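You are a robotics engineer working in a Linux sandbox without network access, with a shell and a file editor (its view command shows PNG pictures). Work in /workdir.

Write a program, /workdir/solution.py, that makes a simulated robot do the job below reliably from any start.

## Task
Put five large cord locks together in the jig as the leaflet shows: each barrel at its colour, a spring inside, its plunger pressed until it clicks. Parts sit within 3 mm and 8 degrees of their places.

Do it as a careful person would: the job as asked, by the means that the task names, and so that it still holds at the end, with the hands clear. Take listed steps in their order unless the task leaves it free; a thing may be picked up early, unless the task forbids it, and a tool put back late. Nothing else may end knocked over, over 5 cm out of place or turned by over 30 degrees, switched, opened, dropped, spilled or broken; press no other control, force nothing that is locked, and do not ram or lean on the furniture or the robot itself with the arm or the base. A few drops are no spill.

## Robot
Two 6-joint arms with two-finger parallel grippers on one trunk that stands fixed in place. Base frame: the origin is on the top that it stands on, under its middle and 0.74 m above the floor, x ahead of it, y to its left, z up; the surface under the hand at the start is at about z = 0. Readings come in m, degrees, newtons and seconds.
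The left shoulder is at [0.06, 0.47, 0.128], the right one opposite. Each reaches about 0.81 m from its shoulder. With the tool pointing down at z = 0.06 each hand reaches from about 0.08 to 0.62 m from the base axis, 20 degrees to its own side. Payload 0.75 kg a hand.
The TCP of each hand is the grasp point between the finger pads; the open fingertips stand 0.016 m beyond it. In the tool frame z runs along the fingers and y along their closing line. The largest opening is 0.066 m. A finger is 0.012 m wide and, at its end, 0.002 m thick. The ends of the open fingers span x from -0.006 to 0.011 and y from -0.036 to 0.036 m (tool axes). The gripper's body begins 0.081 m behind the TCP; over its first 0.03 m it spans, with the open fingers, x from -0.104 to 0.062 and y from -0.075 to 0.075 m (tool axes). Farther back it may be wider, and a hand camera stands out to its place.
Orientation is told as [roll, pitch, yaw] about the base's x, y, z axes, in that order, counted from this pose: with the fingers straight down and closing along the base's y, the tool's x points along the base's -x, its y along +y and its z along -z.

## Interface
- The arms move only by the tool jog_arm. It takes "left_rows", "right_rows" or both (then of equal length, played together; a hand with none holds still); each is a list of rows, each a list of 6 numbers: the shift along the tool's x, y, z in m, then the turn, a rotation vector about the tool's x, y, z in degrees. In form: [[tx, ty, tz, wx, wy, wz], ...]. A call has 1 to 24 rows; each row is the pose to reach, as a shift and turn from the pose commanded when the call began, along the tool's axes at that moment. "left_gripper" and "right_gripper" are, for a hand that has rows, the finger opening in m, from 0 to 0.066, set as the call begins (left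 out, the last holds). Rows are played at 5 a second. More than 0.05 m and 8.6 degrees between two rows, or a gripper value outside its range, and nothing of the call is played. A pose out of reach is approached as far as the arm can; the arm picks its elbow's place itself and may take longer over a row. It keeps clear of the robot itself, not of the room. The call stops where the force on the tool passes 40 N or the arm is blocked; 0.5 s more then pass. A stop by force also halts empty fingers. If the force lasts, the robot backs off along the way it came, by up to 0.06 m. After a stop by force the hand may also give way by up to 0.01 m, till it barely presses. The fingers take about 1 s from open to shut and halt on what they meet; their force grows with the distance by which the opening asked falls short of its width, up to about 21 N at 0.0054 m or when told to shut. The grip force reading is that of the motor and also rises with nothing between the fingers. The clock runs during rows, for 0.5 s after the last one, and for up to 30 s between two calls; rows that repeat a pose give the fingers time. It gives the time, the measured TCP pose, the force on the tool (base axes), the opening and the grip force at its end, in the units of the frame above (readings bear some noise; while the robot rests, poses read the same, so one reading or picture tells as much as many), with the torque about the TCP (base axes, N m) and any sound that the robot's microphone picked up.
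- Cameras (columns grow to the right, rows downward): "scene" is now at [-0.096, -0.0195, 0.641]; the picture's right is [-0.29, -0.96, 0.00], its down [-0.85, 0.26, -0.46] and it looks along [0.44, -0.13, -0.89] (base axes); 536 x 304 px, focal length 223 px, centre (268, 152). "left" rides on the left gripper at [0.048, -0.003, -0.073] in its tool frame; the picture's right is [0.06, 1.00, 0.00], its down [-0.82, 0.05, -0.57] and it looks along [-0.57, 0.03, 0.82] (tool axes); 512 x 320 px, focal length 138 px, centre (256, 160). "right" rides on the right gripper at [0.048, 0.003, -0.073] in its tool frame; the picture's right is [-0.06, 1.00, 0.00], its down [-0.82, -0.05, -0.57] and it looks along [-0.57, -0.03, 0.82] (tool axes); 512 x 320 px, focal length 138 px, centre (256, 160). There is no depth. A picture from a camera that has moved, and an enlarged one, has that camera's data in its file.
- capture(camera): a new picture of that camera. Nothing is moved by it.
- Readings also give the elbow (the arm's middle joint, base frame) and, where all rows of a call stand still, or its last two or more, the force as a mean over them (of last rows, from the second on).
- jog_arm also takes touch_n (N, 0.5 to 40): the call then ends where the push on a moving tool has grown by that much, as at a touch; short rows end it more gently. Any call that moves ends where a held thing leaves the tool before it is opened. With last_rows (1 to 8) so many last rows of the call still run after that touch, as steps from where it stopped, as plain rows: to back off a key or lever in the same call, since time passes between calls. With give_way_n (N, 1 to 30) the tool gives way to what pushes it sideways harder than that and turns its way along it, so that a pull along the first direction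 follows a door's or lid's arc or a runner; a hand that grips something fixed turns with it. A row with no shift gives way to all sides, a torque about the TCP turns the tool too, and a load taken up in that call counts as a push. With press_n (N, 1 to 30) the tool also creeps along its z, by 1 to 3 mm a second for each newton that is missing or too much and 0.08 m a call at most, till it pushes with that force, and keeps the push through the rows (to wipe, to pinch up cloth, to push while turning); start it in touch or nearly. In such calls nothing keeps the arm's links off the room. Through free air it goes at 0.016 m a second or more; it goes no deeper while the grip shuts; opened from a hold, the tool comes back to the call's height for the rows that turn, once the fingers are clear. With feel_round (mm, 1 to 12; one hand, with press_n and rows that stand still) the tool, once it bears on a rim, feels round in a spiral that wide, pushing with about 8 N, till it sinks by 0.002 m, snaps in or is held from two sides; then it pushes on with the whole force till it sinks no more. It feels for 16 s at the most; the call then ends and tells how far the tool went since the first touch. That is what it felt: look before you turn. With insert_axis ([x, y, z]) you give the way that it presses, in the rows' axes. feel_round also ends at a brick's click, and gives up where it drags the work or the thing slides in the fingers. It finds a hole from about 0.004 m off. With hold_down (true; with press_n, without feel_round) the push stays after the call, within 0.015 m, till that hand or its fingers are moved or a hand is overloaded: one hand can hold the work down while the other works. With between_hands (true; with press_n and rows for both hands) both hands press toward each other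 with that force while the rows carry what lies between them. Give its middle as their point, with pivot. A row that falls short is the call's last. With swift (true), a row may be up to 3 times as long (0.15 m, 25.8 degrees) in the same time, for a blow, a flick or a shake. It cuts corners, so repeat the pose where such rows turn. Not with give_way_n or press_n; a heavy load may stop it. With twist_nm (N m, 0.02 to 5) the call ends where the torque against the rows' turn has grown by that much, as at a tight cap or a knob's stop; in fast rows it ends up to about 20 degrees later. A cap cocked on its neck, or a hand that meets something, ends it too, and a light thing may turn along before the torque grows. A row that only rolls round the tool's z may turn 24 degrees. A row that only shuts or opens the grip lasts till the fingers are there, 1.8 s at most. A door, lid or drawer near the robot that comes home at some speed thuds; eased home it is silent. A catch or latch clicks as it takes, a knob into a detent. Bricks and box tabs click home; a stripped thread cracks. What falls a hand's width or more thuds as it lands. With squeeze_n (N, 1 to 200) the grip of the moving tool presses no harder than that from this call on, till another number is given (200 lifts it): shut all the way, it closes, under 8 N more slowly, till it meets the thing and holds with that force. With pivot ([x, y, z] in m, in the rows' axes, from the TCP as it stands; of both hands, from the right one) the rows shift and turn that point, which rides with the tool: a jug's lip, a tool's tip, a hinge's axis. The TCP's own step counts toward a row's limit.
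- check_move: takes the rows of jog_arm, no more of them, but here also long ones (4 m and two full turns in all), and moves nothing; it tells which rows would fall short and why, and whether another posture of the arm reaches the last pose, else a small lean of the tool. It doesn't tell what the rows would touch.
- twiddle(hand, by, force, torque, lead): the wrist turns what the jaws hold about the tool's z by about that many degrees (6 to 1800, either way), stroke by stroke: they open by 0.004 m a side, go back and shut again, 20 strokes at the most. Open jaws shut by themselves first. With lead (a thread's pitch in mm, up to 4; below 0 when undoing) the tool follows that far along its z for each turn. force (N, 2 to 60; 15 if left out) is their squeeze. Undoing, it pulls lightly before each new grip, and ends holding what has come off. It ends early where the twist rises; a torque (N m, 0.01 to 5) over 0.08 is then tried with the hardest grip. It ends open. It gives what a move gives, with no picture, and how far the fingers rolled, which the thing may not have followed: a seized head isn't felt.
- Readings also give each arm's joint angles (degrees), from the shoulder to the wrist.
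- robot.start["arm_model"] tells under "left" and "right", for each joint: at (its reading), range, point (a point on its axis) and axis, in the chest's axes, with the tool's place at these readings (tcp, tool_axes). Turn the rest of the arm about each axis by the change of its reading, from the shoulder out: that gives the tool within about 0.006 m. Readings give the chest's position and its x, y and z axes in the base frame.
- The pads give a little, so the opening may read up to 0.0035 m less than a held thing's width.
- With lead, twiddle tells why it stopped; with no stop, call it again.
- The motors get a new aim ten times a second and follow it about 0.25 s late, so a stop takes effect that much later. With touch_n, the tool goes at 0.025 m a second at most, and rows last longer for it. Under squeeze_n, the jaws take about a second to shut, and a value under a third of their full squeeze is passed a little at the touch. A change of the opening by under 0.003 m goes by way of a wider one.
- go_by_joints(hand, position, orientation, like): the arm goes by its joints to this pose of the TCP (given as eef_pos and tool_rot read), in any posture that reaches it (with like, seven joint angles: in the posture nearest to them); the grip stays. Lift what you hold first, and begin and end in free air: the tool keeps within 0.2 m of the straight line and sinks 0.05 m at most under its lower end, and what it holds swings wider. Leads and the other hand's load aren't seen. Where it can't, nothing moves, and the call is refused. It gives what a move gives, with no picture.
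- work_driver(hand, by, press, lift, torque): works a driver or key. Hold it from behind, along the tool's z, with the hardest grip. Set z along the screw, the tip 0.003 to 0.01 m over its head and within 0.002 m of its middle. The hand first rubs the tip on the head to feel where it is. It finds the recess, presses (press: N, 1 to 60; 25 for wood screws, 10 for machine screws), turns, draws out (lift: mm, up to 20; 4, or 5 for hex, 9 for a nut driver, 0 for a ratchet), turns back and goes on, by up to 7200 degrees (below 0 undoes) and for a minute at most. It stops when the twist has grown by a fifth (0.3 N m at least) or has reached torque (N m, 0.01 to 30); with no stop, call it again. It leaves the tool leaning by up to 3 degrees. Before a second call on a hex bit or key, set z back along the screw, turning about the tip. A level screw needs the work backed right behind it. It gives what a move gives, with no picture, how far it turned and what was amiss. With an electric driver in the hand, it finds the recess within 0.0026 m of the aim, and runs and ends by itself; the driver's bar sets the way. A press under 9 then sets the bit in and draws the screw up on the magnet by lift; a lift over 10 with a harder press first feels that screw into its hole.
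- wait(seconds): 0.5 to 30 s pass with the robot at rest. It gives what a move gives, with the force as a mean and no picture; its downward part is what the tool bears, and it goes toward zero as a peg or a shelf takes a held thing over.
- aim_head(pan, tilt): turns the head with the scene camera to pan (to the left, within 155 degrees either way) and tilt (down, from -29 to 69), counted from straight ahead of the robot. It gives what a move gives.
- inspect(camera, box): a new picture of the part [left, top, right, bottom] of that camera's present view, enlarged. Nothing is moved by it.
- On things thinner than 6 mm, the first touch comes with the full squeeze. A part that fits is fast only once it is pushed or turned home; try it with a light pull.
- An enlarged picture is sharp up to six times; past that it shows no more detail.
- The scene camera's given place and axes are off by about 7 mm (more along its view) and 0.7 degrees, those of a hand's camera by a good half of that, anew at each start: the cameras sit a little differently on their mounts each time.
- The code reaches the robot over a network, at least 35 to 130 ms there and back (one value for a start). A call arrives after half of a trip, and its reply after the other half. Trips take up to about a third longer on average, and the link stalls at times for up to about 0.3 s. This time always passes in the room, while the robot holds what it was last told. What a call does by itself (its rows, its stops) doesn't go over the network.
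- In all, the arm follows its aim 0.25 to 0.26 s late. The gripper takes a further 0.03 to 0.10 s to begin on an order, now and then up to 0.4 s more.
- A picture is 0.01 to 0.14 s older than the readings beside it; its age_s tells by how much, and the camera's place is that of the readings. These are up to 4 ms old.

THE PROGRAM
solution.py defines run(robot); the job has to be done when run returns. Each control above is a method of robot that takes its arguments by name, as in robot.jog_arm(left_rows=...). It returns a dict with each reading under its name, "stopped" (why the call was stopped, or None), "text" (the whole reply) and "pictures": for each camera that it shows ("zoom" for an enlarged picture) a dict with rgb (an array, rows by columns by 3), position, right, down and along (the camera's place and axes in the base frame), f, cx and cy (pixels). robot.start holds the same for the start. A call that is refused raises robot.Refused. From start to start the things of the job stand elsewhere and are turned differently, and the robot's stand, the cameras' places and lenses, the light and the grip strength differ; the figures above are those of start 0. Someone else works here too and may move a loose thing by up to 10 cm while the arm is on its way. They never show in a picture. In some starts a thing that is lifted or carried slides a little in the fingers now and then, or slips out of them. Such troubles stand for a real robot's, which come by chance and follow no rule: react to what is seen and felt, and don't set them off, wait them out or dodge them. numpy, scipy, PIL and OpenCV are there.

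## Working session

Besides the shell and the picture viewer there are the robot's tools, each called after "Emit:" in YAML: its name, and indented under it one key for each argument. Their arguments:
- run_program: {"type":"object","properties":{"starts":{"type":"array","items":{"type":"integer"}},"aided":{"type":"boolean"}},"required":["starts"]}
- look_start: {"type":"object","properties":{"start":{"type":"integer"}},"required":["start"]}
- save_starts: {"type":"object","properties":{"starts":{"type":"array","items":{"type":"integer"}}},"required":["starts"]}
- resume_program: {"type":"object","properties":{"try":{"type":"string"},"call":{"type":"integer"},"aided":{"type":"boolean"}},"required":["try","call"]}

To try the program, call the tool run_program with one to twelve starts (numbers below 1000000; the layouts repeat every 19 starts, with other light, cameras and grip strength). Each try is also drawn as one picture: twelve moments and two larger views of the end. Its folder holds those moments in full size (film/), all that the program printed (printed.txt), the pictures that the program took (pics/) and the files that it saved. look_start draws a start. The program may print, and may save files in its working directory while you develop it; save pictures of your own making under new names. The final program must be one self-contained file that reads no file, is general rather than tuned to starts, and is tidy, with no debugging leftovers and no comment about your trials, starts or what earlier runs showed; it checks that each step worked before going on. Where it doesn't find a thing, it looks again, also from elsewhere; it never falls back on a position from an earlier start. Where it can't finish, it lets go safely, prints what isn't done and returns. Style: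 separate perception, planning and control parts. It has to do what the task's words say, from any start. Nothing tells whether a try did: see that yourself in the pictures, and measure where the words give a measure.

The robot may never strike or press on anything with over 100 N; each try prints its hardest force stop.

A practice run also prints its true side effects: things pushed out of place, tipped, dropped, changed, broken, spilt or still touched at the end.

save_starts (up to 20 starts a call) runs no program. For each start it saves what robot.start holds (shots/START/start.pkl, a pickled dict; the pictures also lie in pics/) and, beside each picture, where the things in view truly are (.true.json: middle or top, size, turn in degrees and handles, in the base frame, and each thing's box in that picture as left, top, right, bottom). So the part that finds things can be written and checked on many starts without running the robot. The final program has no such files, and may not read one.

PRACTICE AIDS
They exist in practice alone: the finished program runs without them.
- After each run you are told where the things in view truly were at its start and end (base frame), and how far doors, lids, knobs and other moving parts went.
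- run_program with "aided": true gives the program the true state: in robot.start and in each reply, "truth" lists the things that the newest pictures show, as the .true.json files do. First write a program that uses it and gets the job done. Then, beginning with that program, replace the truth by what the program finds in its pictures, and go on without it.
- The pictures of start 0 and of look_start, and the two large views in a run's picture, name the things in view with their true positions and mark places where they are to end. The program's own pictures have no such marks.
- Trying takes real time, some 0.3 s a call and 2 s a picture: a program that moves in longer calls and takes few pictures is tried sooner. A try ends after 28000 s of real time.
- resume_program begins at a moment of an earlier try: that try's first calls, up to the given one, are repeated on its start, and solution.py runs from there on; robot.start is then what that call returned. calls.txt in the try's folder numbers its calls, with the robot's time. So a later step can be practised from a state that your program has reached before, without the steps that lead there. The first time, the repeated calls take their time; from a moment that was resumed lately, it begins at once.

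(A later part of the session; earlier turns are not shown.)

```bash
cd /workdir; cat src/30_view.py src/35_calib.py
```

```text
# ----------------------------------------------------------------------------------
# Perception: fitting shapes to the edges in a picture
# ----------------------------------------------------------------------------------

def camera_pose(picture):
    axes = np.array([picture[name] for name in ("right", "down", "along")]).T
    return pose(picture["position"], Rotation.from_matrix(axes).as_matrix())


class View:
    """A picture with its camera: `read` is where the robot puts it, `place` where it is."""

    def __init__(self, picture, rig, joints=None, read=None):
        self.rgb, self.f = np.asarray(picture["rgb"]), picture["f"]
        self.centre = np.array([picture["cx"], picture["cy"]]) - 0.5
        self.size = np.array(self.rgb.shape[1::-1])
        self.rig, self.joints = rig, joints
        self.read = camera_pose(picture) if read is None else read
        self.tone = cv2.GaussianBlur(16 * np.sqrt(self.rgb.astype(np.float32) + 8), (0, 0), 0.8)
        self.covered = np.zeros(self.rgb.shape[:2], np.uint8)
        self.update()

    def update(self):
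        self.place = self.rig.place(self.read, self.joints)
        self.back = inverse(self.place)

    def part(self, pixel, reach):
        """The same view, cut down to the surroundings of a pixel."""
        low = np.clip(np.round(pixel - reach), 0, self.size - 8).astype(int)
        high = np.clip(np.round(pixel + reach), low + 8, self.size).astype(int)
        part, window = copy.copy(self), (slice(low[1], high[1]), slice(low[0], high[0]))
        part.rgb, part.tone, part.covered = self.rgb[window], self.tone[window], self.covered[window]
        part.centre, part.size = self.centre - low, high - low
        return part

    def pixels(self, points):
        local = carry(self.back, points)
        return local[..., :2] / np.maximum(local[..., 2:], MM) * self.f + self.centre

    def ground(self, pixels, z=0.0):
        """Where the sight lines of these pixels come down to the height z."""
        slopes = (np.asarray(pixels) - self.centre) / self.f
        rays = np.insert(slopes, 2, 1.0, axis=-1) @ self.place[:3, :3].T
        eye = self.place[:3, 3]
        return eye + rays * (z - eye[2]) / np.minimum(rays[..., 2:], -1e-3)

    def scale(self, T):
        """Pixels to a metre at this pose."""
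        return self.f / norm(T[:3, 3] - self.place[:3, 3])

    def box(self, points, margin):
        """The part of the picture that holds these points, at most six times enlarged."""
        pixels = np.clip(self.pixels(points), 0, self.size)
        pad = margin * self.scale(pose(np.mean(points, 0)))
        low, high = pixels.min(0) - pad, pixels.max(0) + pad
        size = self.size * np.clip(((high - low) / self.size).max(), 1 / 6, 1)
        corner = np.clip((low + high - size) / 2, 0, self.size - size)
        return np.round(np.r_[corner, corner + size]).astype(int).tolist()

    def hull(self, points):
        """The outline of that part of a convex lump which lies before the camera."""
        depths = carry(self.back, points)[:, 2] - 10 * MM
        ahead, behind = depths > 0, depths <= 0
        shares = depths[ahead, None] / (depths[ahead, None] - depths[behind])
        cuts = points[ahead, None] + shares[..., None] * (points[behind] - points[ahead, None])
        corners = self.pixels(np.concatenate([points[ahead], cuts.reshape(-1, 3)]))
        return cv2.convexHull(np.round(corners).astype(np.int32)) if ahead.any() else None

    def cover(self, shape, T, margin=1.0 * MM):
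        """Leave out what lies behind this shape."""
        width = int(min(2 * margin * self.scale(T) + 3, 60))
        for lump in shape.lumps:
            hull = self.hull(carry(T, lump))
            if hull is not None:
                cv2.fillConvexPoly(self.covered, hull, 1)
                cv2.polylines(self.covered, [hull], True, 1, width)

    def cover_all_but(self, points):
        window = cv2.fillConvexPoly(np.zeros_like(self.covered), self.hull(points), 1)
        self.covered[cv2.erode(window, np.ones((5, 5))) == 0] = 1

    def shows(self, pixels):
        inside = ((pixels > 3) & (pixels < self.size - 4)).all(-1)
        index = np.where(inside[..., None], pixels + 0.5, 0).astype(int)
        return inside & (self.covered[index[..., 1], index[..., 0]] == 0)

    def sample(self, image, pixels):
        grid = pixels.astype(np.float32).reshape(len(pixels), -1, 2)
        values = cv2.remap(image, grid, None, cv2.INTER_LINEAR, borderMode=cv2.BORDER_REPLICATE)
        return values.reshape(*pixels.shape[:-1], -1)

    def outline(self, shape, T):
        """The edge points of a shape that face the camera, their pixels and their normals."""
        seen = shape.seen(carry(inverse(T), self.place[:3, 3]))
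        points = shape.points[seen]
        pixels = self.pixels(carry(T, points))
        tangents = unit(self.pixels(carry(T, points + 1e-4 * shape.tangents[seen])) - pixels)
        return points, pixels, tangents[:, ::-1] * (1, -1)

    def steps(self, pixels, normals, reach):
        """The steps in colour along each normal: how far off they lie, and how strong."""
        offsets = np.arange(-reach - 1, reach + 1.01, 0.5)
        across = offsets[None, :, None, None] * normals[:, None, None]
        along = np.array([-2.0, 0, 2])[:, None] * (normals[:, ::-1] * (-1, 1))[:, None, None]
        profile = self.sample(self.tone, pixels[:, None, None] + across + along).mean(2)
        slope = norm(profile[:, 2:] - profile[:, :-2])
        a, b, c = slope[:, :-2], slope[:, 1:-1], slope[:, 2:]
        peak = (b > a) & (b >= c)
        where = offsets[2:-2] + 0.25 * (a - c) / np.minimum(a - 2 * b + c, -1e-6)
        return np.where(peak, where, 0), np.where(peak, b, 0)

    def motion(self, T, points, normals):
        """How fast edge points move along their normals as the pose is nudged."""
        local = carry(self.back @ T, points)
        depth = local[:, 2:]
        push = np.c_[normals, -(normals * local[:, :2] / depth).sum(1)] * self.f / depth
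        push = push @ (self.back @ T)[:3, :3]
        return np.c_[push, np.cross(points, push)]


class Fit(NamedTuple):
    shape: Shape
    pose: np.ndarray
    quality: float
    covariance: np.ndarray


def fit(view, shape, guess, slack, blurs=(4, 2.5, 1.5, 1), start=None, faint=5.0):
    """Pull a shape onto the picture's edges; slack tells how far it may be from the guess."""
    T, prior = guess if start is None else start, np.diag(slack ** -2.0)
    for blur in blurs:
        points, pixels, normals = view.outline(shape, T)
        shown = view.shows(pixels)
        if shown.sum() < 12:
            return Fit(shape, guess, 0.0, np.diag(slack ** 2))
        points, pixels, normals = points[shown], pixels[shown], normals[shown]
        where, strength = view.steps(pixels, normals, int(3 * blur + 1))
        strength = strength ** 2 / (strength ** 2 + faint ** 2)
        for _ in range(6):
            gaps = where - ((view.pixels(carry(T, points)) - pixels) * normals).sum(1)[:, None]
            match = strength * np.exp(-0.5 * (gaps / blur) ** 2)
            total = match.sum(1)
            weight = total / (total + 0.2) * min(1, 100 / len(points)) / blur ** 4
            gap = (match * gaps).sum(1) / (total + 1e-9)
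            J = view.motion(T, points, normals)
            H = J.T @ (J * weight[:, None]) + prior
            T = T @ nudge(np.linalg.solve(H, J.T @ (weight * gap) - prior @ difference(guess, T)))
    return Fit(shape, T, match.max(1).mean(), np.linalg.inv(H))


def edge_maps(tone, blur, faint):
    """For eight directions, how near each pixel is to an edge of that direction."""
    gx, gy = cv2.Sobel(tone, cv2.CV_32F, 1, 0) / 8, cv2.Sobel(tone, cv2.CV_32F, 0, 1) / 8
    xx, xy, yy = (cv2.GaussianBlur(v.sum(2), (0, 0), 1.0) for v in (gx * gx, gx * gy, gy * gy))
    disc = cv2.getStructuringElement(cv2.MORPH_ELLIPSE, (2 * int(blur) + 1,) * 2)
    maps = []
    for angle in np.arange(8) * np.pi / 4:
        power = np.maximum((xx - yy) * np.cos(angle) + 2 * xy * np.sin(angle), 0)
        edge = power / (power + faint ** 2) * (power / (xx + yy + 1e-6)) ** 2
        maps.append(cv2.GaussianBlur(cv2.dilate(edge.astype(np.float32), disc), (0, 0), blur / 2))
    return np.array(maps)


def search(view, shape, starts, reach, slack, blur=3.0, faint=5.0, keep=3, loyalty=0.0):
    """Slide a shape from each start over a grid that reaches so far; the best fit.

    The fit that stays at the first start is favoured by the loyalty.
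    """
    step = 1.5 * blur / view.scale(starts[0])
    extent = norm(shape.points).max() + max(reach)
    if view.size.max() > 600:
        view = view.part(view.pixels(starts[0][:3, 3]), 1.3 * extent * view.scale(starts[0]))
    maps = edge_maps(view.tone, blur, faint)
    counts = np.ceil(np.array(reach) / (step * np.array([1, 1, 2]))).astype(int)
    axes = [np.linspace(-r, r, 2 * n + 1) for r, n in zip(reach, counts)]
    shifts = np.stack(np.meshgrid(*axes), -1).reshape(-1, 3)
    found = []
    for T in starts:
        points, _, normals = view.outline(shape, T)
        every = slice(None, None, len(points) // 120 + 1)
        ways = np.round(np.arctan2(normals[every, 1], normals[every, 0]) * 8 / np.pi).astype(int) % 8
        pixels = view.pixels(carry(T, points[every]) + shifts[:, None])
        shown = view.shows(pixels)
        index = np.where(shown[..., None], pixels + 0.5, 0).astype(int)
        scores = np.where(shown, maps[ways, index[..., 1], index[..., 0]], 0.2).mean(1)
        found.append((scores.max(), pose(shifts[scores.argmax()]) @ T))
    found.sort(key=lambda item: -item[0])
    blurs = (1.3 * blur, blur, (blur + 1) / 2, 1.3, 1)
    fits = [fit(view, shape, T, slack, blurs, faint=faint) for _, T in found[:keep]]
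    stay = fit(view, shape, starts[0], slack, blurs[1:], faint=faint)
    fits.append(stay._replace(quality=stay.quality + loyalty))
    return max(fits, key=lambda f: f.quality)


def fan(widest, step):
    """Angles to both sides at about this step, the middle one first."""
    return np.array(sorted(np.linspace(-widest, widest, 2 * int(np.ceil(widest / step)) + 1), key=abs))


def turned(T, angles):
    """The pose turned about the vertical by each of these degrees."""
    return [pose(T[:3, 3], turn((0, 0, a * DEG)) @ T[:3, :3]) for a in angles]


# ----------------------------------------------------------------------------------
# Perception: where the cameras and the hands truly are
# ----------------------------------------------------------------------------------

class Chain:
    """The six joints of an arm, from the robot's own model of it."""

    def __init__(self, start, side):
        model = start["arm_model"][side]
        self.used = [i for i, (low, high) in enumerate(model["range"]) if high > low]
        self.home, self.limits = (np.array(model[key])[self.used] * DEG for key in ("at", "range"))
        self.points = np.array(model["point"])[self.used] + start["chest position"]
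        self.axes = unit(np.array(model["axis"])[self.used])
        axes = Rotation.from_matrix(np.array(model["tool_axes"]).T).as_matrix()
        self.tool = pose(np.add(model["tcp"], start["chest position"]), axes)
        self.shoulder = self.points[1]

    def walk(self, joints):
        """The tool's pose, and each joint's point and axis."""
        R, shift, points, axes = np.eye(3), np.zeros(3), [], []
        for point, axis, angle in zip(self.points, self.axes, joints - self.home):
            points.append(R @ point + shift)
            axes.append(R @ axis)
            R = R @ turn(axis * angle)
            shift = points[-1] - R @ point
        return pose(shift, R) @ self.tool, np.array(points), np.array(axes)

    def forward(self, joints):
        return self.walk(joints)[0]

    def jacobian(self, joints):
        T, points, axes = self.walk(joints)
        return T, np.c_[np.cross(axes, T[:3, 3] - points), axes].T

    def solve(self, target, joints=None):
        """The joint angles for a pose of the tool, or None."""
        if joints is None:
            joints = self.home.copy()
            now, then = (T[:2, 3] - self.shoulder[:2] for T in (self.tool, target))
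            swing = wrap(np.arctan2(then[1], then[0]) - np.arctan2(now[1], now[0]))
            joints[0] += swing * self.axes[0, 2]
            joints[5] += wrap(yaw_of(target) - yaw_of(self.tool) - swing) * np.sign(self.axes[5, 2])
        for _ in range(40):
            T, J = self.jacobian(joints)
            gap = np.r_[target[:3, 3] - T[:3, 3], turn_vector(target[:3, :3] @ T[:3, :3].T)]
            if abs(gap).max() < 1e-6:
                return wrap(joints)
            step = np.linalg.solve(J.T @ J + 1e-7 * np.eye(6), J.T @ gap)
            joints = joints + step * min(1, 0.3 / abs(step).max())
            joints[2] = max(joints[2], self.limits[2, 0])
        return None

    def levers(self, joints):
        """About how hard the arm's own weight turns each joint."""
        T, points, axes = self.walk(joints)
        masses = np.array([points[2], (points[2] + points[4]) / 2, (points[4] + T[:3, 3]) / 2])
        borne = np.array([[1, 1, 1], [1, 1, 1], [0, 1, 1], [0, 0, 1], [0, 0, 1], [0, 0, 0]])
        arms = ((borne * (0.25, 0.35, 0.4))[..., None] * (masses - points[:, None])).sum(1)
        return axes[:, 1] * arms[:, 0] - axes[:, 0] * arms[:, 1]


class Rig:
    """A camera's flaws: how it sits and, on an arm, the joints' offsets and their sag."""

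    def __init__(self, chain=None):
        self.chain = chain
        if chain is None:
            slack = spread((7, 7, 12), 0.8)
        else:
            slack = np.r_[spread((3, 3, 6), 0.6), np.full(6, 2.5 * DEG), np.full(4, 5 * DEG)]
        self.flaws, self.expected = np.zeros(len(slack)), np.zeros(len(slack))
        self.trust = np.diag(slack ** -2.0)

    def offsets(self, joints, flaws=None):
        flaws = self.flaws if flaws is None else flaws
        return flaws[6:12] + np.r_[0, flaws[12:], 0] * self.chain.levers(joints)

    def correction(self, joints, flaws=None):
        """What leads from a pose as read to the true one."""
        true = self.chain.forward(joints + self.offsets(joints, flaws))
        return true @ inverse(self.chain.forward(joints))

    def place(self, read, joints, flaws=None):
        flaws = self.flaws if flaws is None else flaws
        seated = read @ nudge(flaws[:6])
        return seated if self.chain is None else self.correction(joints, flaws) @ seated

    def seat(self, mount, seen, covariance):
        """Take in where the camera has seen its own fingers."""
        J = np.array([difference(np.eye(4), mount @ nudge(d) @ inverse(mount))
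                      for d in 1e-5 * np.eye(6)]) / 1e-5
        trust = J @ np.linalg.inv(covariance + np.diag(spread(0.2, 0.2) ** 2)) @ J.T
        pull = self.trust[:6, :6] @ self.expected[:6] + trust @ difference(mount, inverse(seen))
        self.trust[:6, :6] += trust
        self.expected[:6] = self.flaws[:6] = np.linalg.solve(self.trust[:6, :6], pull)


class Sighting:
    """How a camera saw something that stands on the table at an x, y and yaw."""

    def __init__(self, view, landmark, found, values):
        self.rig, self.read, self.joints = view.rig, view.read, view.joints
        self.landmark, self.seen = landmark, view.back @ found.pose
        self.oblong = found.shape is not SPRING
        covariance = 2 * found.covariance + np.diag(spread(0.3, 0.15) ** 2)
        self.weight = np.linalg.inv(np.linalg.cholesky(covariance))
        changed = [self.misfit(values + d) for d in 1e-5 * np.eye(len(values))]
        self.slopes = (np.array(changed) - self.misfit(values)) / 1e-5

    def misfit(self, values):
        seen = self.rig.place(self.read, self.joints, values[3:]) @ self.seen
        yaw = yaw_of(seen) + wrap(values[2] - yaw_of(seen), np.pi) * self.oblong
        return self.weight @ difference(seen, flat(values[0], values[1], 0, yaw))


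class Calibration:
    """Finds the flaws that make all sightings agree on things standing on the table."""

    def __init__(self, rigs):
        self.rigs, self.sightings, self.landmarks = rigs, [], {}

    def record(self, view, landmark, found):
        seen = np.r_[found.pose[:2, 3], yaw_of(found.pose)]
        self.landmarks.setdefault(landmark, seen)
        self.sightings.append(Sighting(view, landmark, found, np.r_[seen, view.rig.flaws]))

    def add(self, view, landmark, found):
        """Learn from a fit, and give its pose as it then stands."""
        self.record(view, landmark, found)
        self.solve()
        view.update()
        return self.latest(landmark)

    def latest(self, landmark):
        """Where the last sighting puts a thing, by all that is known now."""
        s = [s for s in self.sightings if s.landmark is landmark][-1]
        return s.rig.place(s.read, s.joints) @ s.seen

    def solve(self, rounds=5):
        blocks = {**{rig: rig.flaws for rig in self.rigs}, **self.landmarks}
        ends = np.cumsum([len(block) for block in blocks.values()])
        slots = {key: np.arange(end - len(blocks[key]), end) for key, end in zip(blocks, ends)}
        for _ in range(rounds):
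            H, pull = np.eye(ends[-1]), np.zeros(ends[-1])
            for rig in self.rigs:
                H[np.ix_(slots[rig], slots[rig])] += rig.trust
                pull[slots[rig]] += rig.trust @ (rig.expected - rig.flaws)
            for s in self.sightings:
                slot = np.r_[slots[s.landmark], slots[s.rig]]
                misfit = s.misfit(np.r_[blocks[s.landmark], s.rig.flaws])
                belief = 1 / np.sqrt(1 + misfit @ misfit / 9)
                H[np.ix_(slot, slot)] += belief * s.slopes @ s.slopes.T
                pull[slot] -= belief * s.slopes @ misfit
            step = np.linalg.solve(H, pull)
            for key, block in blocks.items():
                block += step[slots[key]]
```

```bash
cd /workdir; cat src/40_find.py src/45_bench.py; for f in sum show ov pic tr t4 ed; do echo "## $f"; cat dev/$f.py; done
```

```text
# ----------------------------------------------------------------------------------
# Perception: finding the things on the table
# ----------------------------------------------------------------------------------

# Log ratios red to green and green to blue, less those of the table. Metal counts as white.
TINTS = {"red": (0.85, -0.35), "yellow": (0.05, 0.75), "green": (-0.7, 0.05),
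         "blue": (-0.65, -0.8), "white": (-0.17, -0.26)}
TABLE = np.array([(x, y, 0) for x in np.linspace(0.08, 0.45, 20) for y in np.linspace(-0.35, 0.35, 30)])


def chroma(rgb):
    logs = np.log(cv2.GaussianBlur(rgb, (0, 0), 1.0).astype(np.float32) + 12)
    return logs[..., :2] - logs[..., 1:]


def colour_names(tints):
    """For each tint the index of its colour, or -1 for the table."""
    references = np.array([TINTS[colour] for colour in COLOURS], np.float32)
    along = tints @ unit(references).T
    best = along.argmax(-1)
    strength = along.max(-1) / norm(references)[best]
    white = COLOURS.index("white")
    best = np.where((best == COLOURS.index("blue")) & (strength < 0.6), white, best)
    best = np.where((best == white) & (along[..., white] > 0.62), COLOURS.index("blue"), best)
    return np.where(along.max(-1) > np.where(best == white, 0.13, 0.33), best, -1)


def silhouette(view, shape, T, window):
    mask = np.zeros(view.covered[window].shape, np.uint8)
    for lump in shape.lumps:
        corners = view.pixels(carry(T, lump)) - (window[1].start, window[0].start)
        cv2.fillConvexPoly(mask, cv2.convexHull(np.round(corners * 8).astype(np.int32)), 1, shift=3)
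    return mask


def disc(size):
    return cv2.getStructuringElement(cv2.MORPH_ELLIPSE, (int(size) | 1,) * 2)


def filling(view, shape, T, mask):
    """How much better a mask fills a shape's silhouette than the band round it."""
    band = 4 * MM * view.scale(T)
    corners = view.pixels(carry(T, shape.corners))
    low = np.clip(corners.min(0) - band, 0, view.size - 2).astype(int)
    high = np.clip(corners.max(0) + band, low + 1, view.size).astype(int)
    window = slice(low[1], high[1]), slice(low[0], high[0])
    inside, free = silhouette(view, shape, T, window), view.covered[window] == 0
    round_it = cv2.dilate(inside, disc(2 * band)) - cv2.dilate(inside, disc(band / 2))
    within, outside = (mask[window][(area > 0) & free] for area in (inside, round_it))
    return within.sum() / max(len(within), 0.5 * inside.sum(), 1) - outside.sum() / max(len(outside), 1)


def tint_at(view, points):
    """The tint that most of these points have, or None if they don't show."""
    pixels = view.pixels(points)
    pixels = pixels[view.shows(pixels)]
    return np.median(view.sample(chroma(view.rgb), pixels), 0) if len(pixels) else None


def colour_gaps(tint):
    """How unlike each of the five colours a tint is."""
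    references = np.array([TINTS[colour] for colour in COLOURS])
    shares = np.clip(references @ tint / norm(references) ** 2, 0.6, 2.5)
    return norm(tint - shares[:, None] * references)


class Survey:
    """Finds things anywhere in a view of the table, first by colour and then by shape."""

    CELL = 4 * MM
    GRID = np.stack(np.meshgrid(np.arange(-0.12, 0.7, CELL), np.arange(-0.62, 0.62, CELL)), -1)

    def __init__(self, view):
        self.view, self.tint = view, tint_at(view, TABLE)
        self.names = colour_names(chroma(view.rgb) - self.tint)
        self.slack = spread((10, 10, 2), (1, 1, 10))

    def plan(self, z, mask):
        """A mask of the picture, laid out on the level at this height; 1 where it doesn't show."""
        pixels = self.view.pixels(np.insert(self.GRID, 2, z, -1))
        inside = ((pixels > 0) & (pixels < self.view.size)).all(-1)
        return np.where(inside, self.view.sample(mask.astype(np.float32), pixels)[..., 0], 1)

    def block(self, shape):
        """The jig or the plate: the long thing that this shape fits best."""
        cell, (*half, top) = self.CELL, shape.lumps[0].max(0)
        other = self.plan(top, self.names >= 0)
        offsets, peaks = np.stack(np.meshgrid(*[np.arange(-36, 37) * cell] * 2), -1), []
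        for yaw in np.arange(0, 180, 4) * DEG:
            outside = (abs(offsets @ turn((0, 0, yaw))[:2, :2]) - half).max(-1)
            inner, rim = outside < 0, (outside > cell) & (outside < 4 * cell)
            score = cv2.filter2D(other, -1, (inner / inner.sum() - rim / rim.sum()).astype(np.float32))
            best = (score == cv2.dilate(score, disc(15))) & (score > 0.3)
            for row, column in np.argwhere(best[12:-12, 30:-30]) + (12, 30):
                peaks.append((score[row, column], flat(*self.GRID[row, column], 0, yaw)))
        places = []
        for _, T in sorted(peaks, key=lambda peak: -peak[0]):
            if all(norm(T[:2, 3] - P[:2, 3]) > 0.03 for P in places):
                places.append(T)
        fits = [search(self.view, shape, turned(T, way + fan(3, 1)), (0.014, 0.014, 0),
                       spread((10, 10, 10), (1, 1, 3)), keep=2) for T in places[:5] for way in (0, 180)]
        return max((f for f in fits if f.quality > 0.38), key=lambda f: f.quality, default=None)

    def tab_colours(self, plate):
        """The colours of the plate's tabs, from its small hole to its large one."""
        patches = [carry(plate, oblong(5, 2, PLATE_TOP, x, -18.3) * MM) for x in POCKETS]
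        gaps = np.array([colour_gaps(tint_at(self.view, patch) - self.tint) for patch in patches])
        order = min(itertools.permutations(range(5)), key=lambda p: gaps[range(5), p].sum())
        return [COLOURS[i] for i in order]

    def backdrop(self):
        """For each row of the grid, the x at which the leaflet or the wall begins."""
        filled = cv2.morphologyEx(self.plan(0, self.names >= 0), cv2.MORPH_CLOSE, np.ones((3, 3)))
        large = cv2.morphologyEx(cv2.medianBlur(filled, 5), cv2.MORPH_OPEN, np.ones((25, 25)))
        ahead = (large > 0.5) & (self.GRID[..., 0] > 0.25)
        return cv2.erode(np.where(ahead, self.GRID[..., 0], 1.0).min(1), np.ones((9, 1))).ravel()

    def clutter(self):
        """The points of the table that bear something which is not covered in the view."""
        strange = (self.names >= 0) & (self.view.covered == 0)
        return self.GRID[cv2.erode(self.plan(0, strange), np.ones((2, 2))) > 0.5]

    def spots(self, mask, size):
        """The places where a patch of about this size stands out of a mask."""
        pixels = size * self.view.scale(pose(self.view.ground(self.view.size / 2)))
        inner, outer = (cv2.GaussianBlur(mask, (0, 0), pixels * s) for s in (0.3, 0.8))
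        score = inner - outer
        peaks = (score == cv2.dilate(score, disc(pixels))) & (score > 0.22) & (inner > 0.5)
        return [pixel for pixel in np.argwhere(peaks)[:, ::-1]
                if (abs(self.view.ground(pixel)[:2] - (0.28, 0)) < (0.34, 0.6)).all()]

    def identify(self, shape, mask, pixel):
        T = flat(*self.view.ground(pixel, shape.size[2] / 2)[:2])
        view = self.view.part(pixel, 45 * MM * self.view.scale(T))
        starts = turned(T, [0] if shape is SPRING else range(0, 180, 15))
        found = search(view, shape, starts, (7 * MM, 7 * MM, 0), self.slack, blur=1.5)
        return found._replace(quality=found.quality * filling(self.view, shape, found.pose, mask))

    def parts(self, colour, shapes):
        """The best way to account for these shapes among the patches of one colour."""
        mask = ((self.names == COLOURS.index(colour)) & (self.view.covered == 0)).astype(np.float32)
        finds = [self.identify(shape, mask, pixel) for shape in set(shapes)
                 for pixel in self.spots(mask, shape.size[0] + 1 * MM)]
        finds = sorted((f for f in finds if f.quality > 0.3), key=lambda f: -f.quality)

        def gather(first):
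            chosen = []
            for f in [first] + finds:
                room = sum(c.shape is f.shape for c in chosen) < shapes.count(f.shape)
                if room and all(norm(f.pose[:2, 3] - c.pose[:2, 3]) > 13 * MM for c in chosen):
                    chosen.append(f)
            return chosen
        return max(map(gather, finds), key=lambda fs: sum(f.quality for f in fs), default=[])


# ----------------------------------------------------------------------------------
# Perception: what is known of the bench, and the pictures that keep it true
# ----------------------------------------------------------------------------------

class Thing:
    """A thing of the job: where it is, and where in the jig it belongs (in millimetres)."""

    def __init__(self, shape, colour=None, seat=(0, 0, 0)):
        self.shape, self.colour, self.seat = shape, colour, np.array(seat) * MM
        self.pose, self.fitted = None, False
        self.renew()

    def renew(self):
        """Earlier sightings no longer tell where it is."""
        self.landmark = object()

    def __str__(self):
        if self.shape is SPRING:
            return f"spring for the {self.colour} lock"
        return f"{self.colour or ''} {self.shape.name}".strip()


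def panorama(robot, camera, rig, joints=None):
    """A camera's view, four times enlarged and pieced together, without its top and bottom."""
    height, width = robot.start["pictures"][camera]["rgb"].shape[:2]
    w, h = width // 4, height // 4
    tiles = [[robot.inspect(camera=camera, box=[x, y, x + w, y + h])["pictures"]["zoom"]
              for x in range(0, 4 * w, w)] for y in range(h // 2, 3 * h, h)]
    rgb = np.vstack([np.hstack([tile["rgb"] for tile in row]) for row in tiles])
    return View({**tiles[0][0], "rgb": rgb}, rig, joints)


class Bench:
    """Keeps track of the jig and the parts."""

    def __init__(self, robot, arms):
        self.robot, self.rig = robot, Rig()
        self.calibration = Calibration([self.rig] + [arm.rig for arm in arms])
        self.jig, self.plate = Thing(BASE), Thing(PLATE, seat=(0, -ROW, BASE_TOP))
        self.parts, self.tints = [self.plate], {}
        self.backdrop = self.clutter = None

    def add_locks(self, colours):
        for shape, z in ((BARREL, 0), (SPRING, SPRING_SEAT), (PLUNGER, PLUNGER_SEAT)):
            self.parts += [Thing(shape, colour, (x, 0, BASE_TOP + z))
                           for colour, x in zip(colours, POCKETS)]

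    def members(self):
        fitted = [(part.shape, part.seat) for part in self.parts if part.fitted]
        return [(BASE, np.zeros(3))] + fitted

    def record_fitted(self, thing):
        thing.fitted, thing.pose = True, None
        self.jig.shape = Assembly(self.members())

    def standing(self):
        return [thing for thing in [self.jig] + self.parts if thing.pose is not None]

    def survey(self, pan, tilt):
        """Look over the whole table for the jig and for all parts that are not yet in it."""
        self.robot.aim_head(pan=pan, tilt=tilt)
        self.robot.wait(seconds=1)
        view = panorama(self.robot, "scene", self.rig)
        survey = Survey(view)
        for thing in (self.jig, self.plate):
            if not thing.fitted:
                found, thing.pose = survey.block(thing.shape), None
                if found is None:
                    raise Trouble(f"the {thing} isn't in sight")
                thing.renew()
                seen = self.calibration.add(view, thing.landmark, found)
                thing.pose = levelled(seen)
                if thing is self.plate and len(self.parts) == 1:
                    self.add_locks(survey.tab_colours(seen))
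                view.cover(thing.shape, seen)
        self.place_parts(survey, [part for part in self.parts[1:] if not part.fitted])
        self.backdrop, self.clutter = survey.backdrop(), survey.clutter()

    def place_parts(self, survey, parts):
        for colour in COLOURS:
            group = [p for p in parts if ("white" if p.shape is SPRING else p.colour) == colour]
            finds = survey.parts(colour, [part.shape for part in group])
            finds.sort(key=lambda f: (inverse(self.jig.pose) @ f.pose)[0, 3])
            for part in group:
                find = next((f for f in finds if f.shape is part.shape), None)
                finds = [f for f in finds if f is not find]
                part.pose = None
                part.renew()
                if find is not None:
                    part.pose = levelled(find.pose)
                    rough = find.covariance + np.diag(spread(1, 3) ** 2)
                    self.calibration.record(survey.view, part.landmark, find._replace(covariance=rough))
                    survey.view.cover(part.shape, find.pose, 5 * MM)

    def refresh(self):
        """Bring all places up to date with the calibration."""
        for thing in self.standing():
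            if thing.landmark in self.calibration.landmarks:
                x, y, yaw = self.calibration.landmarks[thing.landmark]
                thing.pose = flat(x, y, 0, yaw_of(thing.pose) + wrap(yaw - yaw_of(thing.pose), np.pi))

    def look(self, arm, points, margin):
        """A picture from a hand's camera, enlarged round these points, its fingers left out."""
        view = View(arm.lens, arm.rig, arm.joints, arm.read @ arm.mount)
        reply = self.robot.inspect(camera=arm.side, box=view.box(points, margin))
        view = View(reply["pictures"]["zoom"], arm.rig, arm.joints, view.read)
        view.cover(fingers_shape(arm.width), arm.tool, 0.5 * MM)
        return view

    def see_fingers(self, arm):
        """Measure how a camera sits on its hand, and the table's tint in its pictures."""
        fingers = fingers_shape(arm.width)
        view = self.look(arm, carry(arm.tool, fingers.points), 20 * MM)
        view.covered[:] = 0
        found = search(view, fingers, [arm.tool], (0.01, 0.01, 0.014), spread((4, 4, 6), 0.6), 3, 8)
        if found.quality < 0.6:
            raise Trouble(f"the {arm.side} camera doesn't show its fingers")
        arm.rig.seat(arm.mount, view.back @ found.pose, found.covariance)

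    def see_block(self, arm, thing, reach, tilt, focus=None):
        """Measure the jig or the plate, which lies at most so far from where it was."""
        points = thing.shape.corners if focus is None else focus
        view = self.look(arm, carry(thing.pose, points), reach)
        if arm.load:
            view.cover(arm.load.shape, arm.tool @ arm.held)
        angle = reach / 0.2 / DEG
        starts = turned(thing.pose, fan(angle, 2))
        slack = spread(np.array([1, 1, 0.6]) * reach / MM, (tilt, tilt, angle))
        found = search(view, thing.shape, starts, (reach, reach, reach / 2), slack, 4, 8)
        if found.quality < 0.42:
            raise Trouble(f"the {thing} isn't where it was")
        thing.pose = self.calibration.add(view, thing.landmark, found)
        return view

    def confirm_jig(self, arm):
        """Check that the jig has stayed where this hand last saw it."""
        jig = self.jig
        jig.pose = self.calibration.latest(jig.landmark)
        view = self.look(arm, carry(jig.pose, jig.shape.corners), 5 * MM)
        view.cover(arm.load.shape, arm.tool @ arm.held)
        found = search(view, jig.shape, [jig.pose], (0, 0, 0), spread(1.5, 0.5), 3, 8)
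        if found.quality < 0.4:
            raise Trouble(f"the {jig} isn't where it was")

    def see_part(self, arm, part, reach):
        """Measure a part on the table, which stands at most so far from where it was."""
        view = self.look(arm, carry(part.pose, part.shape.corners), reach + 4 * MM)
        angles = [0] if part.shape is SPRING else fan(12, 6)
        slack = spread((10, 10, 1.5), (0.6, 0.6, 1 if part.shape is SPRING else 8))
        found = search(view, part.shape, turned(part.pose, angles), (reach, reach, 0), slack, 4, 4)
        if found.quality < 0.4:
            raise Trouble(f"the {part} isn't where it was")
        part.pose = self.calibration.add(view, part.landmark, found)

    def see_load(self, arm):
        """Measure how the part sits in the fingers."""
        shape, guess = arm.load.shape, arm.tool @ arm.held
        view = self.look(arm, carry(guess, shape.corners), 7 * MM)
        if shape is SPRING:
            found = search(view, shape, [guess], (1.5 * MM, 1.5 * MM, 8 * MM),
                           spread((0.7, 0.7, 2), 0.6), 2, 4, loyalty=0.04)
        else:
            starts = [arm.tool @ swung(angle) @ arm.held for angle in fan(12, 6)]
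            found = search(view, shape, starts, (3 * MM, 3 * MM, 7 * MM),
                           spread((1.5, 1, 2), (1, 3, 2)), 4, 4, loyalty=0.04)
        if found.quality < 0.35:
            raise Trouble(f"the {arm.load} doesn't show in the fingers")
        arm.held = inverse(arm.tool) @ found.pose

    def see_seated(self, arm, thing):
        """Whether a part that has just been let go sits at its place in the jig."""
        shape, jig = thing.shape, self.jig
        members = self.members() + [(shape, thing.seat)]
        view = self.look(arm, carry(jig.pose, self.surroundings(thing)), 6 * MM)
        T = search(view, Assembly(members), [jig.pose], (5 * MM,) * 3, spread(5, 0.7), 4, 8).pose
        if shape is SPRING:
            view.cover_all_but(carry(T, oval(10.9, 7.9, RIM - 1, POWER, thing.seat[0] / MM) * MM))
            seat = T @ pose(thing.seat)
            found = search(view, shape, [seat], (1.5 * MM, 1.5 * MM, 0), spread(1, 2), 2, 3)
            return found.quality > 0.5
        found = search(view, Assembly(members, only=len(members) - 1), [T], (MM, MM, 6 * MM),
                       spread((1, 1, 4), 0.3), 3, 4)
        gap = (inverse(T) @ found.pose @ pose(thing.seat))[:3, 3] - thing.seat
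        return found.quality > 0.4 and abs(gap).max() < 3 * MM

    @staticmethod
    def surroundings(thing):
        """Points of the jig round a part's place."""
        if thing.shape is PLATE:
            return BASE.corners
        return np.concatenate([oblong(0.04, 0.03, z * MM, *thing.seat[:2]) for z in (BASE_TOP, RIM)])


## sum
# usage: sum.py NNN  -> one digest per run
import sys,pickle,glob,numpy as np,collections,re
for d in sorted(glob.glob(f'/workdir/runs/{sys.argv[1]}*'),key=lambda d:int(d.split('start')[1].split('_')[0])):
    try: start,calls,fits,notes=pickle.load(open(d+'/log.pkl','rb'))
    except Exception as e: print(d,e); continue
    q=collections.defaultdict(list)
    for f in fits: q[f['name']].append((round(float(f['q']),2),f['call']))
    print(d.split('/')[-1],len(calls),'minq',' '.join(f"{k[:4]}:{min(v)[0]}@{min(v)[1]}" for k,v in q.items()))
    ev=[]
    for c,t in notes:
        if t.startswith('PRINT') or 'Traceback' in t: ev.append(f'{c} {t[-130:] if "Traceback" in t else t[6:90]}')
        if t.startswith('SEATED') and 'False' in t: ev.append(f'{c} {t}')
        if t.startswith('WIGGLE'): ev.append(f'{c} '+' '.join(t.split()))
        if t.startswith('missing') and len(t)>11: ev.append(t)
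        m=re.match(r'PLAN (.*) cost (\S+) lean (\d+)',t)
        if m and float(m[2])>3: ev.append(f'{c} {m[1]} cost {m[2]} lean {m[3]}'+(' relay' if 'spot' in t else ''))
    snd=[(i,r['heard']) for i,(n,k,r) in enumerate(calls,1) if isinstance(r,dict) and 'heard' in r]
    F=max(np.linalg.norm(r[s+'_wrist_force']) for n,k,r in calls if isinstance(r,dict) and 'left_wrist_force' in r for s in('left','right'))
    print('   ',collections.Counter(s for i,s in snd).most_common(),[x for x in snd if x[1]!='snap'],'Fmax',round(F))
    for e in ev: print('   ',e)
## show
# usage: show.py run [from to]   prints the log;  show.py run from to pics -> montage of the fits
import sys,pickle,glob,cv2,numpy as np
sys.path.insert(0,'/workdir/dev'); from mont import mont
np.set_printoptions(precision=1,suppress=True,linewidth=200)
d=sorted(glob.glob(f'/workdir/runs/*{sys.argv[1]}'))[-1]
start,calls,fits,notes=pickle.load(open(d+'/log.pkl','rb'))
a,b=(int(sys.argv[2]),int(sys.argv[3])) if len(sys.argv)>3 else (0,9999)
if len(sys.argv)>4:
    F=[f for f in fits if a<=f['call']<=b and (sys.argv[4]=='pics' or f['name'] in sys.argv[4])]
    s=0.75 if len(F)>9 else 1
    cv2.imwrite('/workdir/dev/m.png',mont([cv2.resize(cv2.imdecode(f['jpg'],1),None,fx=s,fy=s,interpolation=cv2.INTER_AREA) for f in F],4 if s<1 else 3,[f"{f['call']} {f['name']} {f['q']:.2f}" for f in F]))
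else:
    L=[(c,1,t) for c,t in notes]+[(f['call'],0,f"  fit {f['name']} {f['q']:.2f} {f['d']}") for f in fits]
    for c,_,t in sorted(L,key=lambda l:l[:2]):
        if a<=c<=b: print(c,' '.join(t.split()).replace('[ ','[').replace(' ]',']'))
## ov
# usage: ov.py scale run:call[:name]...   overlays of these fits
import sys,pickle,glob,cv2,numpy as np
sys.path.insert(0,'/workdir/dev'); from mont import mont
s=float(sys.argv[1]); ims=[]; names=[]; cache={}
for a in sys.argv[2:]:
    r,cs,*nm=a.split(':'); d=sorted(glob.glob(f'/workdir/runs/*{r}'))[-1]
    if d not in cache: cache[d]=pickle.load(open(d+'/log.pkl','rb'))[2]
    for c in map(int,cs.split(',')):
        for f in cache[d]:
            if f['call']==c and (not nm or nm[0] in f['name']):
                ims.append(cv2.resize(cv2.imdecode(f['jpg'],1),None,fx=s,fy=s,interpolation=cv2.INTER_AREA)); names.append(f"{r} {c} {f['name']} {f['q']:.2f}")
cv2.imwrite('/workdir/dev/m.png',mont(ims,min(len(ims),int(1560//ims[0].shape[1])),names))
## pic
# usage: pic.py run scale crop call...   raw pictures of these calls
import sys,pickle,glob,cv2,numpy as np
sys.path.insert(0,'/workdir/dev'); from mont import mont
d=sorted(glob.glob(f'/workdir/runs/*{sys.argv[1]}'))[-1]
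start,calls,fits,notes=pickle.load(open(d+'/log.pkl','rb'))
s=float(sys.argv[2]); c=int(sys.argv[3]); ims=[]; names=[]
for i in map(int,sys.argv[4:]):
    for cam,p in calls[i-1][2]['pictures'].items():
        im=cv2.imdecode(p['rgb'],1)[:,:,::-1]; h,w=im.shape[:2]
        if c: im=im[h//2-c:h//2+c,w//2-c:w//2+c]
        ims.append(cv2.resize(im,None,fx=s,fy=s,interpolation=cv2.INTER_CUBIC)); names.append(f'{i} {cam}')
cv2.imwrite('/workdir/dev/m.png',mont(ims,max(1,int(1560//ims[0].shape[1])),names))
## tr
import sys,pickle,glob
d=sorted(glob.glob(f'/workdir/runs/*{sys.argv[1]}'))[-1]
s,c,f,n=pickle.load(open(d+'/log.pkl','rb')); last={}
for i,(name,k,r) in enumerate(c,1):
    if not int(sys.argv[2])<=i<=int(sys.argv[3]) or not isinstance(r,dict): continue
    snd=[l for l in r['text'].split('\n') if 'sound' in l.lower() or 'hear' in l.lower() or 'click' in l]
    if snd: print(i,snd)
    if not r['pictures']: continue
    for t in r.get('truth',[]):
        if any(w in t['name'] for w in sys.argv[4].split(',')):
            key=(t['name'],tuple(t['centre']),t['tilt'])
            if key not in last and (len(sys.argv)<6 or t['centre'][2]>float(sys.argv[5])): last[key]=1; print(i,t['name'],t['centre'],'yaw',t['yaw'],'tilt',t['tilt'],t['foot_top_z'])
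## t4
exec(open('/workdir/dev/lib.py').read())
def show(run,a0,b0):
  s,c,f,n=pickle.load(open(f'/workdir/runs/{run}/log.pkl','rb'))
  class R: start=s
  arms={k:Arm(R,k) for k in ('left','right')}
  for i,(nm,k,r) in enumerate(c,1):
    if 'left_eef_pos' not in r: continue
    for a in arms.values():
        a.note(r)
        if nm=='go_by_joints' and k['hand']==a.side: a.command=pose(k['position'],Rotation.from_euler('xyz',k['orientation'],degrees=True).as_matrix())@DOWN
        if a.side+'_rows' in k:
            rows=np.array(k[a.side+'_rows']); a.command=a.command@nudge(rows[-1]*(1,1,1,DEG,DEG,DEG))
            if a0<=i<=b0: print(i,len(rows),'t',r['clock'],'q',a.joints/DEG,'lead',(a.aimed()-a.joints)/DEG,'F',a.force,'dz',round((a.command[2,3]-a.read[2,3])/MM,1))
for x in sys.argv[1:]:
    r,a,b=x.split(':'); show(r,int(a),int(b)); print()
## ed
def sub(p,a,b,cnt=1):
    p='/workdir/src/'+p; s=open(p).read(); assert a in s,(p,a); open(p,'w').write(s.replace(a,b,cnt))
def between(p,a,b,new):
    p='/workdir/src/'+p; s=open(p).read(); i=s.index(a); j=s.index(b,i) if b else len(s); open(p,'w').write(s[:i]+new+s[j:])
```

```bash
cd /workdir; python dev/show.py 019_start6 60 95; python dev/tr.py 019_start6 50 100 nest,base; echo; python dev/show.py 019_start12 58 95; python dev/tr.py 019_start12 50 100 nest,base
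```

```text
60 land r [-0.6 -0.4 -0.4] [-0.1 0.1 0.2] q [82. 6. 123. 2. 44. -19.]
61 fit nest plate 0.79 [0.2 -0.1 0.4 -0.1 -0.1 -0.1]
62 glide r [-0.1 -0. 0.2] [-0. 0.1 0.] F [-0.9 1.8 3.9] w 59.9
63 glide r [0.2 0.1 0.2] [0. 0. -0.1] F [-0.1 1.4 3.1] w 59.9
64 glide r [0.6 -0.1 -0.6] [-0. 0. -0.] F [-0.2 1.3 3.1] w 59.9
66 glide r [-1.2 -2.5 1.8] [-0.4 0.8 -0.1] F [-0.6 2.2 -4.4] w 46.7
67 fit nest plate 0.89 [0.1 -0.6 0.2 -0.1 -0.3 0.1]
67 held [2.6 -0. 11.3] [-9.7 0.1]
70 land r [-1.2 -0.8 -6.] [0.3 -0.9 0.1] q [64. 35. 63. -6. 93. 152.]
71 fit nest plate 0.89 [0. -0.1 -0. -0.2 -0.1 -0.]
71 held [2.6 -0.1 11.3] [-9.6 0.3]
72 fit base 0.82 [0.3 -0.3 0.5 0.1 -0. -0.1]
73 land r [-1.6 -2. -8.4] [0.6 -1.1 -0.2] q [59. 41. 52. -7. 97. 146.]
74 fit nest plate 0.90 [-0. 0. 0.1 -0. 0. 0.]
74 held [2.6 -0.1 11.2] [-9.6 0.3]
75 land r [-1.4 -1.3 -5.2] [0.2 -0.5 0.] q [59. 43. 59. -7. 89. 147.]
76 land r [-0.9 -1.5 -4.2] [0.3 -0.4 -0.1] q [59. 43. 59. -7. 89. 147.]
77 land r [-0.6 -0.1 -1.4] [0.1 -0.3 -0.1] q [59. 43. 58. -7. 89. 147.]
78 fit nest plate 0.87 [0. 0. -0.1 0.2 0. -0.1]
78 held [2.6 -0.1 11.3] [-9.7 0.1]
79 glide r [0.4 -0.1 3.8] [-0.1 -0.2 -0.7] F [-0.9 -2.1 3.6] w 46.7
80 WIGGLE 0.003 [-0.1 -0.7 -4.3] F [1.3 2.2 4.5]
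81 WIGGLE 0.005 [0.9 0.1 -3.4] F [7.6 11.5 4.8]
82 glide r [1. -0.6 6.9] [-0.1 0.1 -0.9] F [3.3 6.9 10.5] w 46.7
83 WIGGLE 0.003 [-0.1 -0. -0.1] F [0.2 -0.2 7.1]
84 WIGGLE 0.005 [0.1 0.1 0.1] F [2.2 5.6 11.8]
85 glide r [-5.6 -5.3 -27.] [2.4 -2.9 -0.7] F [-5.5 -6.6 -28.7] w 46.7
86 fit nest plate 0.92 [0.7 0. 0.4 0.1 -5.7 0.4]
86 held [2.6 -0.1 11.] [-3.9 0.]
87 PRINT Again: stopped in row 5 (right hand): the force on the tool passed its limit at 40 N (the readings are from after the stop); the commanded pose is now the measured one.
89 glide r [-1.2 0.9 3.2] [0.2 -0.5 0.1] F [-0.5 1.8 -5.6] w 46.7
92 land r [-1.5 -0.9 -5.2] [0. 0.7 0.2] q [76. 26. 77. -0. 75. -16.]
93 fit nest plate 0.84 [-0.3 -0. -0.1 0.3 5.1 -0.1]
93 held [2.3 -0.1 11.1] [-9. -0.2]
94 land r [-2.3 -2. -3.8] [-0.2 0.6 0.] q [75. 29. 91. 2. 54. -18.]
95 land r [1.1 0.1 -0.1] [0.2 0.1 -0.1] q [75. 28. 90. 1. 54. -18.]
50 jig base [0.34, -0.045, 0.019] yaw -90.0 tilt 0 [0.0, 0.038]
50 nest plate [0.101, -0.119, 0.007] yaw 96.0 tilt 0 [0.0, 0.014]
67 nest plate [0.102, -0.121, 0.101] yaw 96.0 tilt 0 [0.093, 0.108]
71 nest plate [0.287, -0.045, 0.092] yaw -90.0 tilt 2 [0.082, 0.102]
74 nest plate [0.337, -0.047, 0.089] yaw -90.0 tilt 2 [0.079, 0.1]
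78 nest plate [0.338, -0.044, 0.046] yaw -90.0 tilt 1 [0.037, 0.054]
86 jig base [0.347, -0.052, 0.044] yaw -82.0 tilt 4 [0.022, 0.065]
86 nest plate [0.334, -0.051, 0.071] yaw -89.0 tilt 10 [0.044, 0.098]
93 jig base [0.349, -0.048, 0.019] yaw -80.0 tilt 0 [0.0, 0.038]
93 nest plate [0.174, 0.0, 0.092] yaw 90.0 tilt 6 [0.074, 0.111]

58 glide l [1. 0.4 -0.8] [-0.2 0. -0.] F [-0.1 -2. 3.] w 60.0
59 glide l [-0.5 1.3 -0.9] [0.4 0.1 -0.1] F [-0.2 0.3 2.6] w 60.0
61 glide l [0.3 3.8 3.2] [0.3 0.3 -0.1] F [-0.3 -1.3 -6.6] w 46.6
62 fit nest plate 0.91 [0.2 -1.5 0.1 -0. -0.3 0.1]
62 held [2.1 -0.1 11.] [0.3 -0.4]
63 land l [-1.3 1. -0.6] [0. 0.3 0.2] q [45. -4. 118. -4. 65. -46.]
64 fit nest plate 0.91 [0. 0. -0.1 -0. 0. -0.]
64 held [2.1 -0.1 11.1] [0.3 -0.4]
65 fit base 0.64 [0.4 0.9 0.1 -0.2 0.2 -0.]
66 land l [-1.2 0.4 -2.2] [0.1 0.2 0.3] q [40. 4. 110. -3. 67. -52.]
67 fit nest plate 0.91 [-0. -0. 0. 0.1 -0. -0.]
67 held [2.1 -0.1 11.1] [0.3 -0.5]
68 land l [-2.1 1.2 -1.] [0.3 0.3 0.1] q [40. 8. 115. -3. 58. -52.]
69 land l [0.2 0. -0.8] [-0.1 -0. 0.1] q [40. 8. 114. -3. 58. -52.]
70 fit nest plate 0.90 [-0. 0. -0. 0. 0.3 -0.]
70 held [2.1 -0.1 11.1] [0. -0.5]
71 glide l [-0.2 0.3 -1.4] [0.2 0.2 -0.1] F [0. -1.9 1.7] w 46.6
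72 glide l [0.5 -0.1 0.] [0.2 0.1 -0.1] F [0.8 -0.8 1.4] w 46.6
73 glide l [0.2 0.2 -0.] [-0. -0.1 -0.1] F [-0.5 -1. 2.8] w 46.6
74 glide l [0.4 -0.2 0.9] [-0.1 -0.1 -0.1] F [0.9 0.3 2.5] w 46.6
75 glide l [0.4 -0.1 2.6] [-0.2 -0.2 -0.1] F [-2.8 1.5 15.] w 46.6
76 glide l [0.3 -0.1 2.5] [-0.4 -0.3 -0.1] F [-6.4 3.1 19.] w 46.6
77 glide l [0.3 -0.2 5.3] [-0.4 -0.4 -0.1] F [-8.1 4.9 31.4] w 46.7
78 PRINT Again: stopped in row 1 (left hand): the force on the tool passed its limit at 40 N (the readings are from after the stop); the commanded pose is now the measured one.
80 glide l [0.7 0.1 7.2] [-0.9 -0.8 0.1] F [0.2 0.4 -4.2] w 49.0
82 land l [-2.6 2.7 -5.] [-0.5 0.8 0.1] q [73. 31. 70. -3. 80. 12.]
83 fit nest plate 0.19 [0.1 -0. -0.3 -0. -1.4 0.1]
83 Traceback (most recent call last): File "solution.py", line 1739, in run job.accomplish(t) ~~~~~~~~~~~~~~^^^ File "solution.py", line 1660, in accomplish self.unload(arm) ~~~~~~~~~~~^^^^^ File "solution.py", line 1651, in unload self.set_down(arm, self.planner.resting_place(arm)) ~~~~~~~~~~~~~^^^^^^^^^^^^^^^^^^^^^^^^^^^^^^^^^^^^^^ File "solution.py", line 1528, in set_down self.bench.see_load(arm) ~~~~~~~~~~~~~~~~~~~^^^^^ File "solution.py", line 1722, in see_load _see_load(self, arm); h = arm.held ~~~~~~~~~^^^^^^^^^^^ File "solution.py", line 1008, in see_load raise Trouble(f"the {arm.load} doesn't show in the fingers") <run_path>.Trouble: the nest plate doesn't show in the fingers
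83 PRINT ine 1008, in see_load raise Trouble(f"the {arm.load} doesn't show in the fingers") <run_path>.Trouble: the nest plate doesn't show in the fingers
51 jig base [0.34, 0.255, 0.019] yaw -90.0 tilt 0 [0.0, 0.038]
51 nest plate [0.122, 0.173, 0.007] yaw -128.0 tilt 0 [0.0, 0.014]
62 nest plate [0.12, 0.178, 0.099] yaw -127.0 tilt 0 [0.092, 0.107]
64 nest plate [0.286, 0.256, 0.097] yaw -90.0 tilt 1 [0.089, 0.105]
65 nest plate [0.286, 0.256, 0.097] yaw -90.0 tilt 0 [0.089, 0.105]
67 nest plate [0.336, 0.256, 0.094] yaw -90.0 tilt 0 [0.087, 0.102]
70 nest plate [0.338, 0.255, 0.045] yaw -90.0 tilt 0 [0.038, 0.053]
83 nest plate [0.337, 0.255, 0.025] yaw -90.0 tilt 0 [0.018, 0.032]
```

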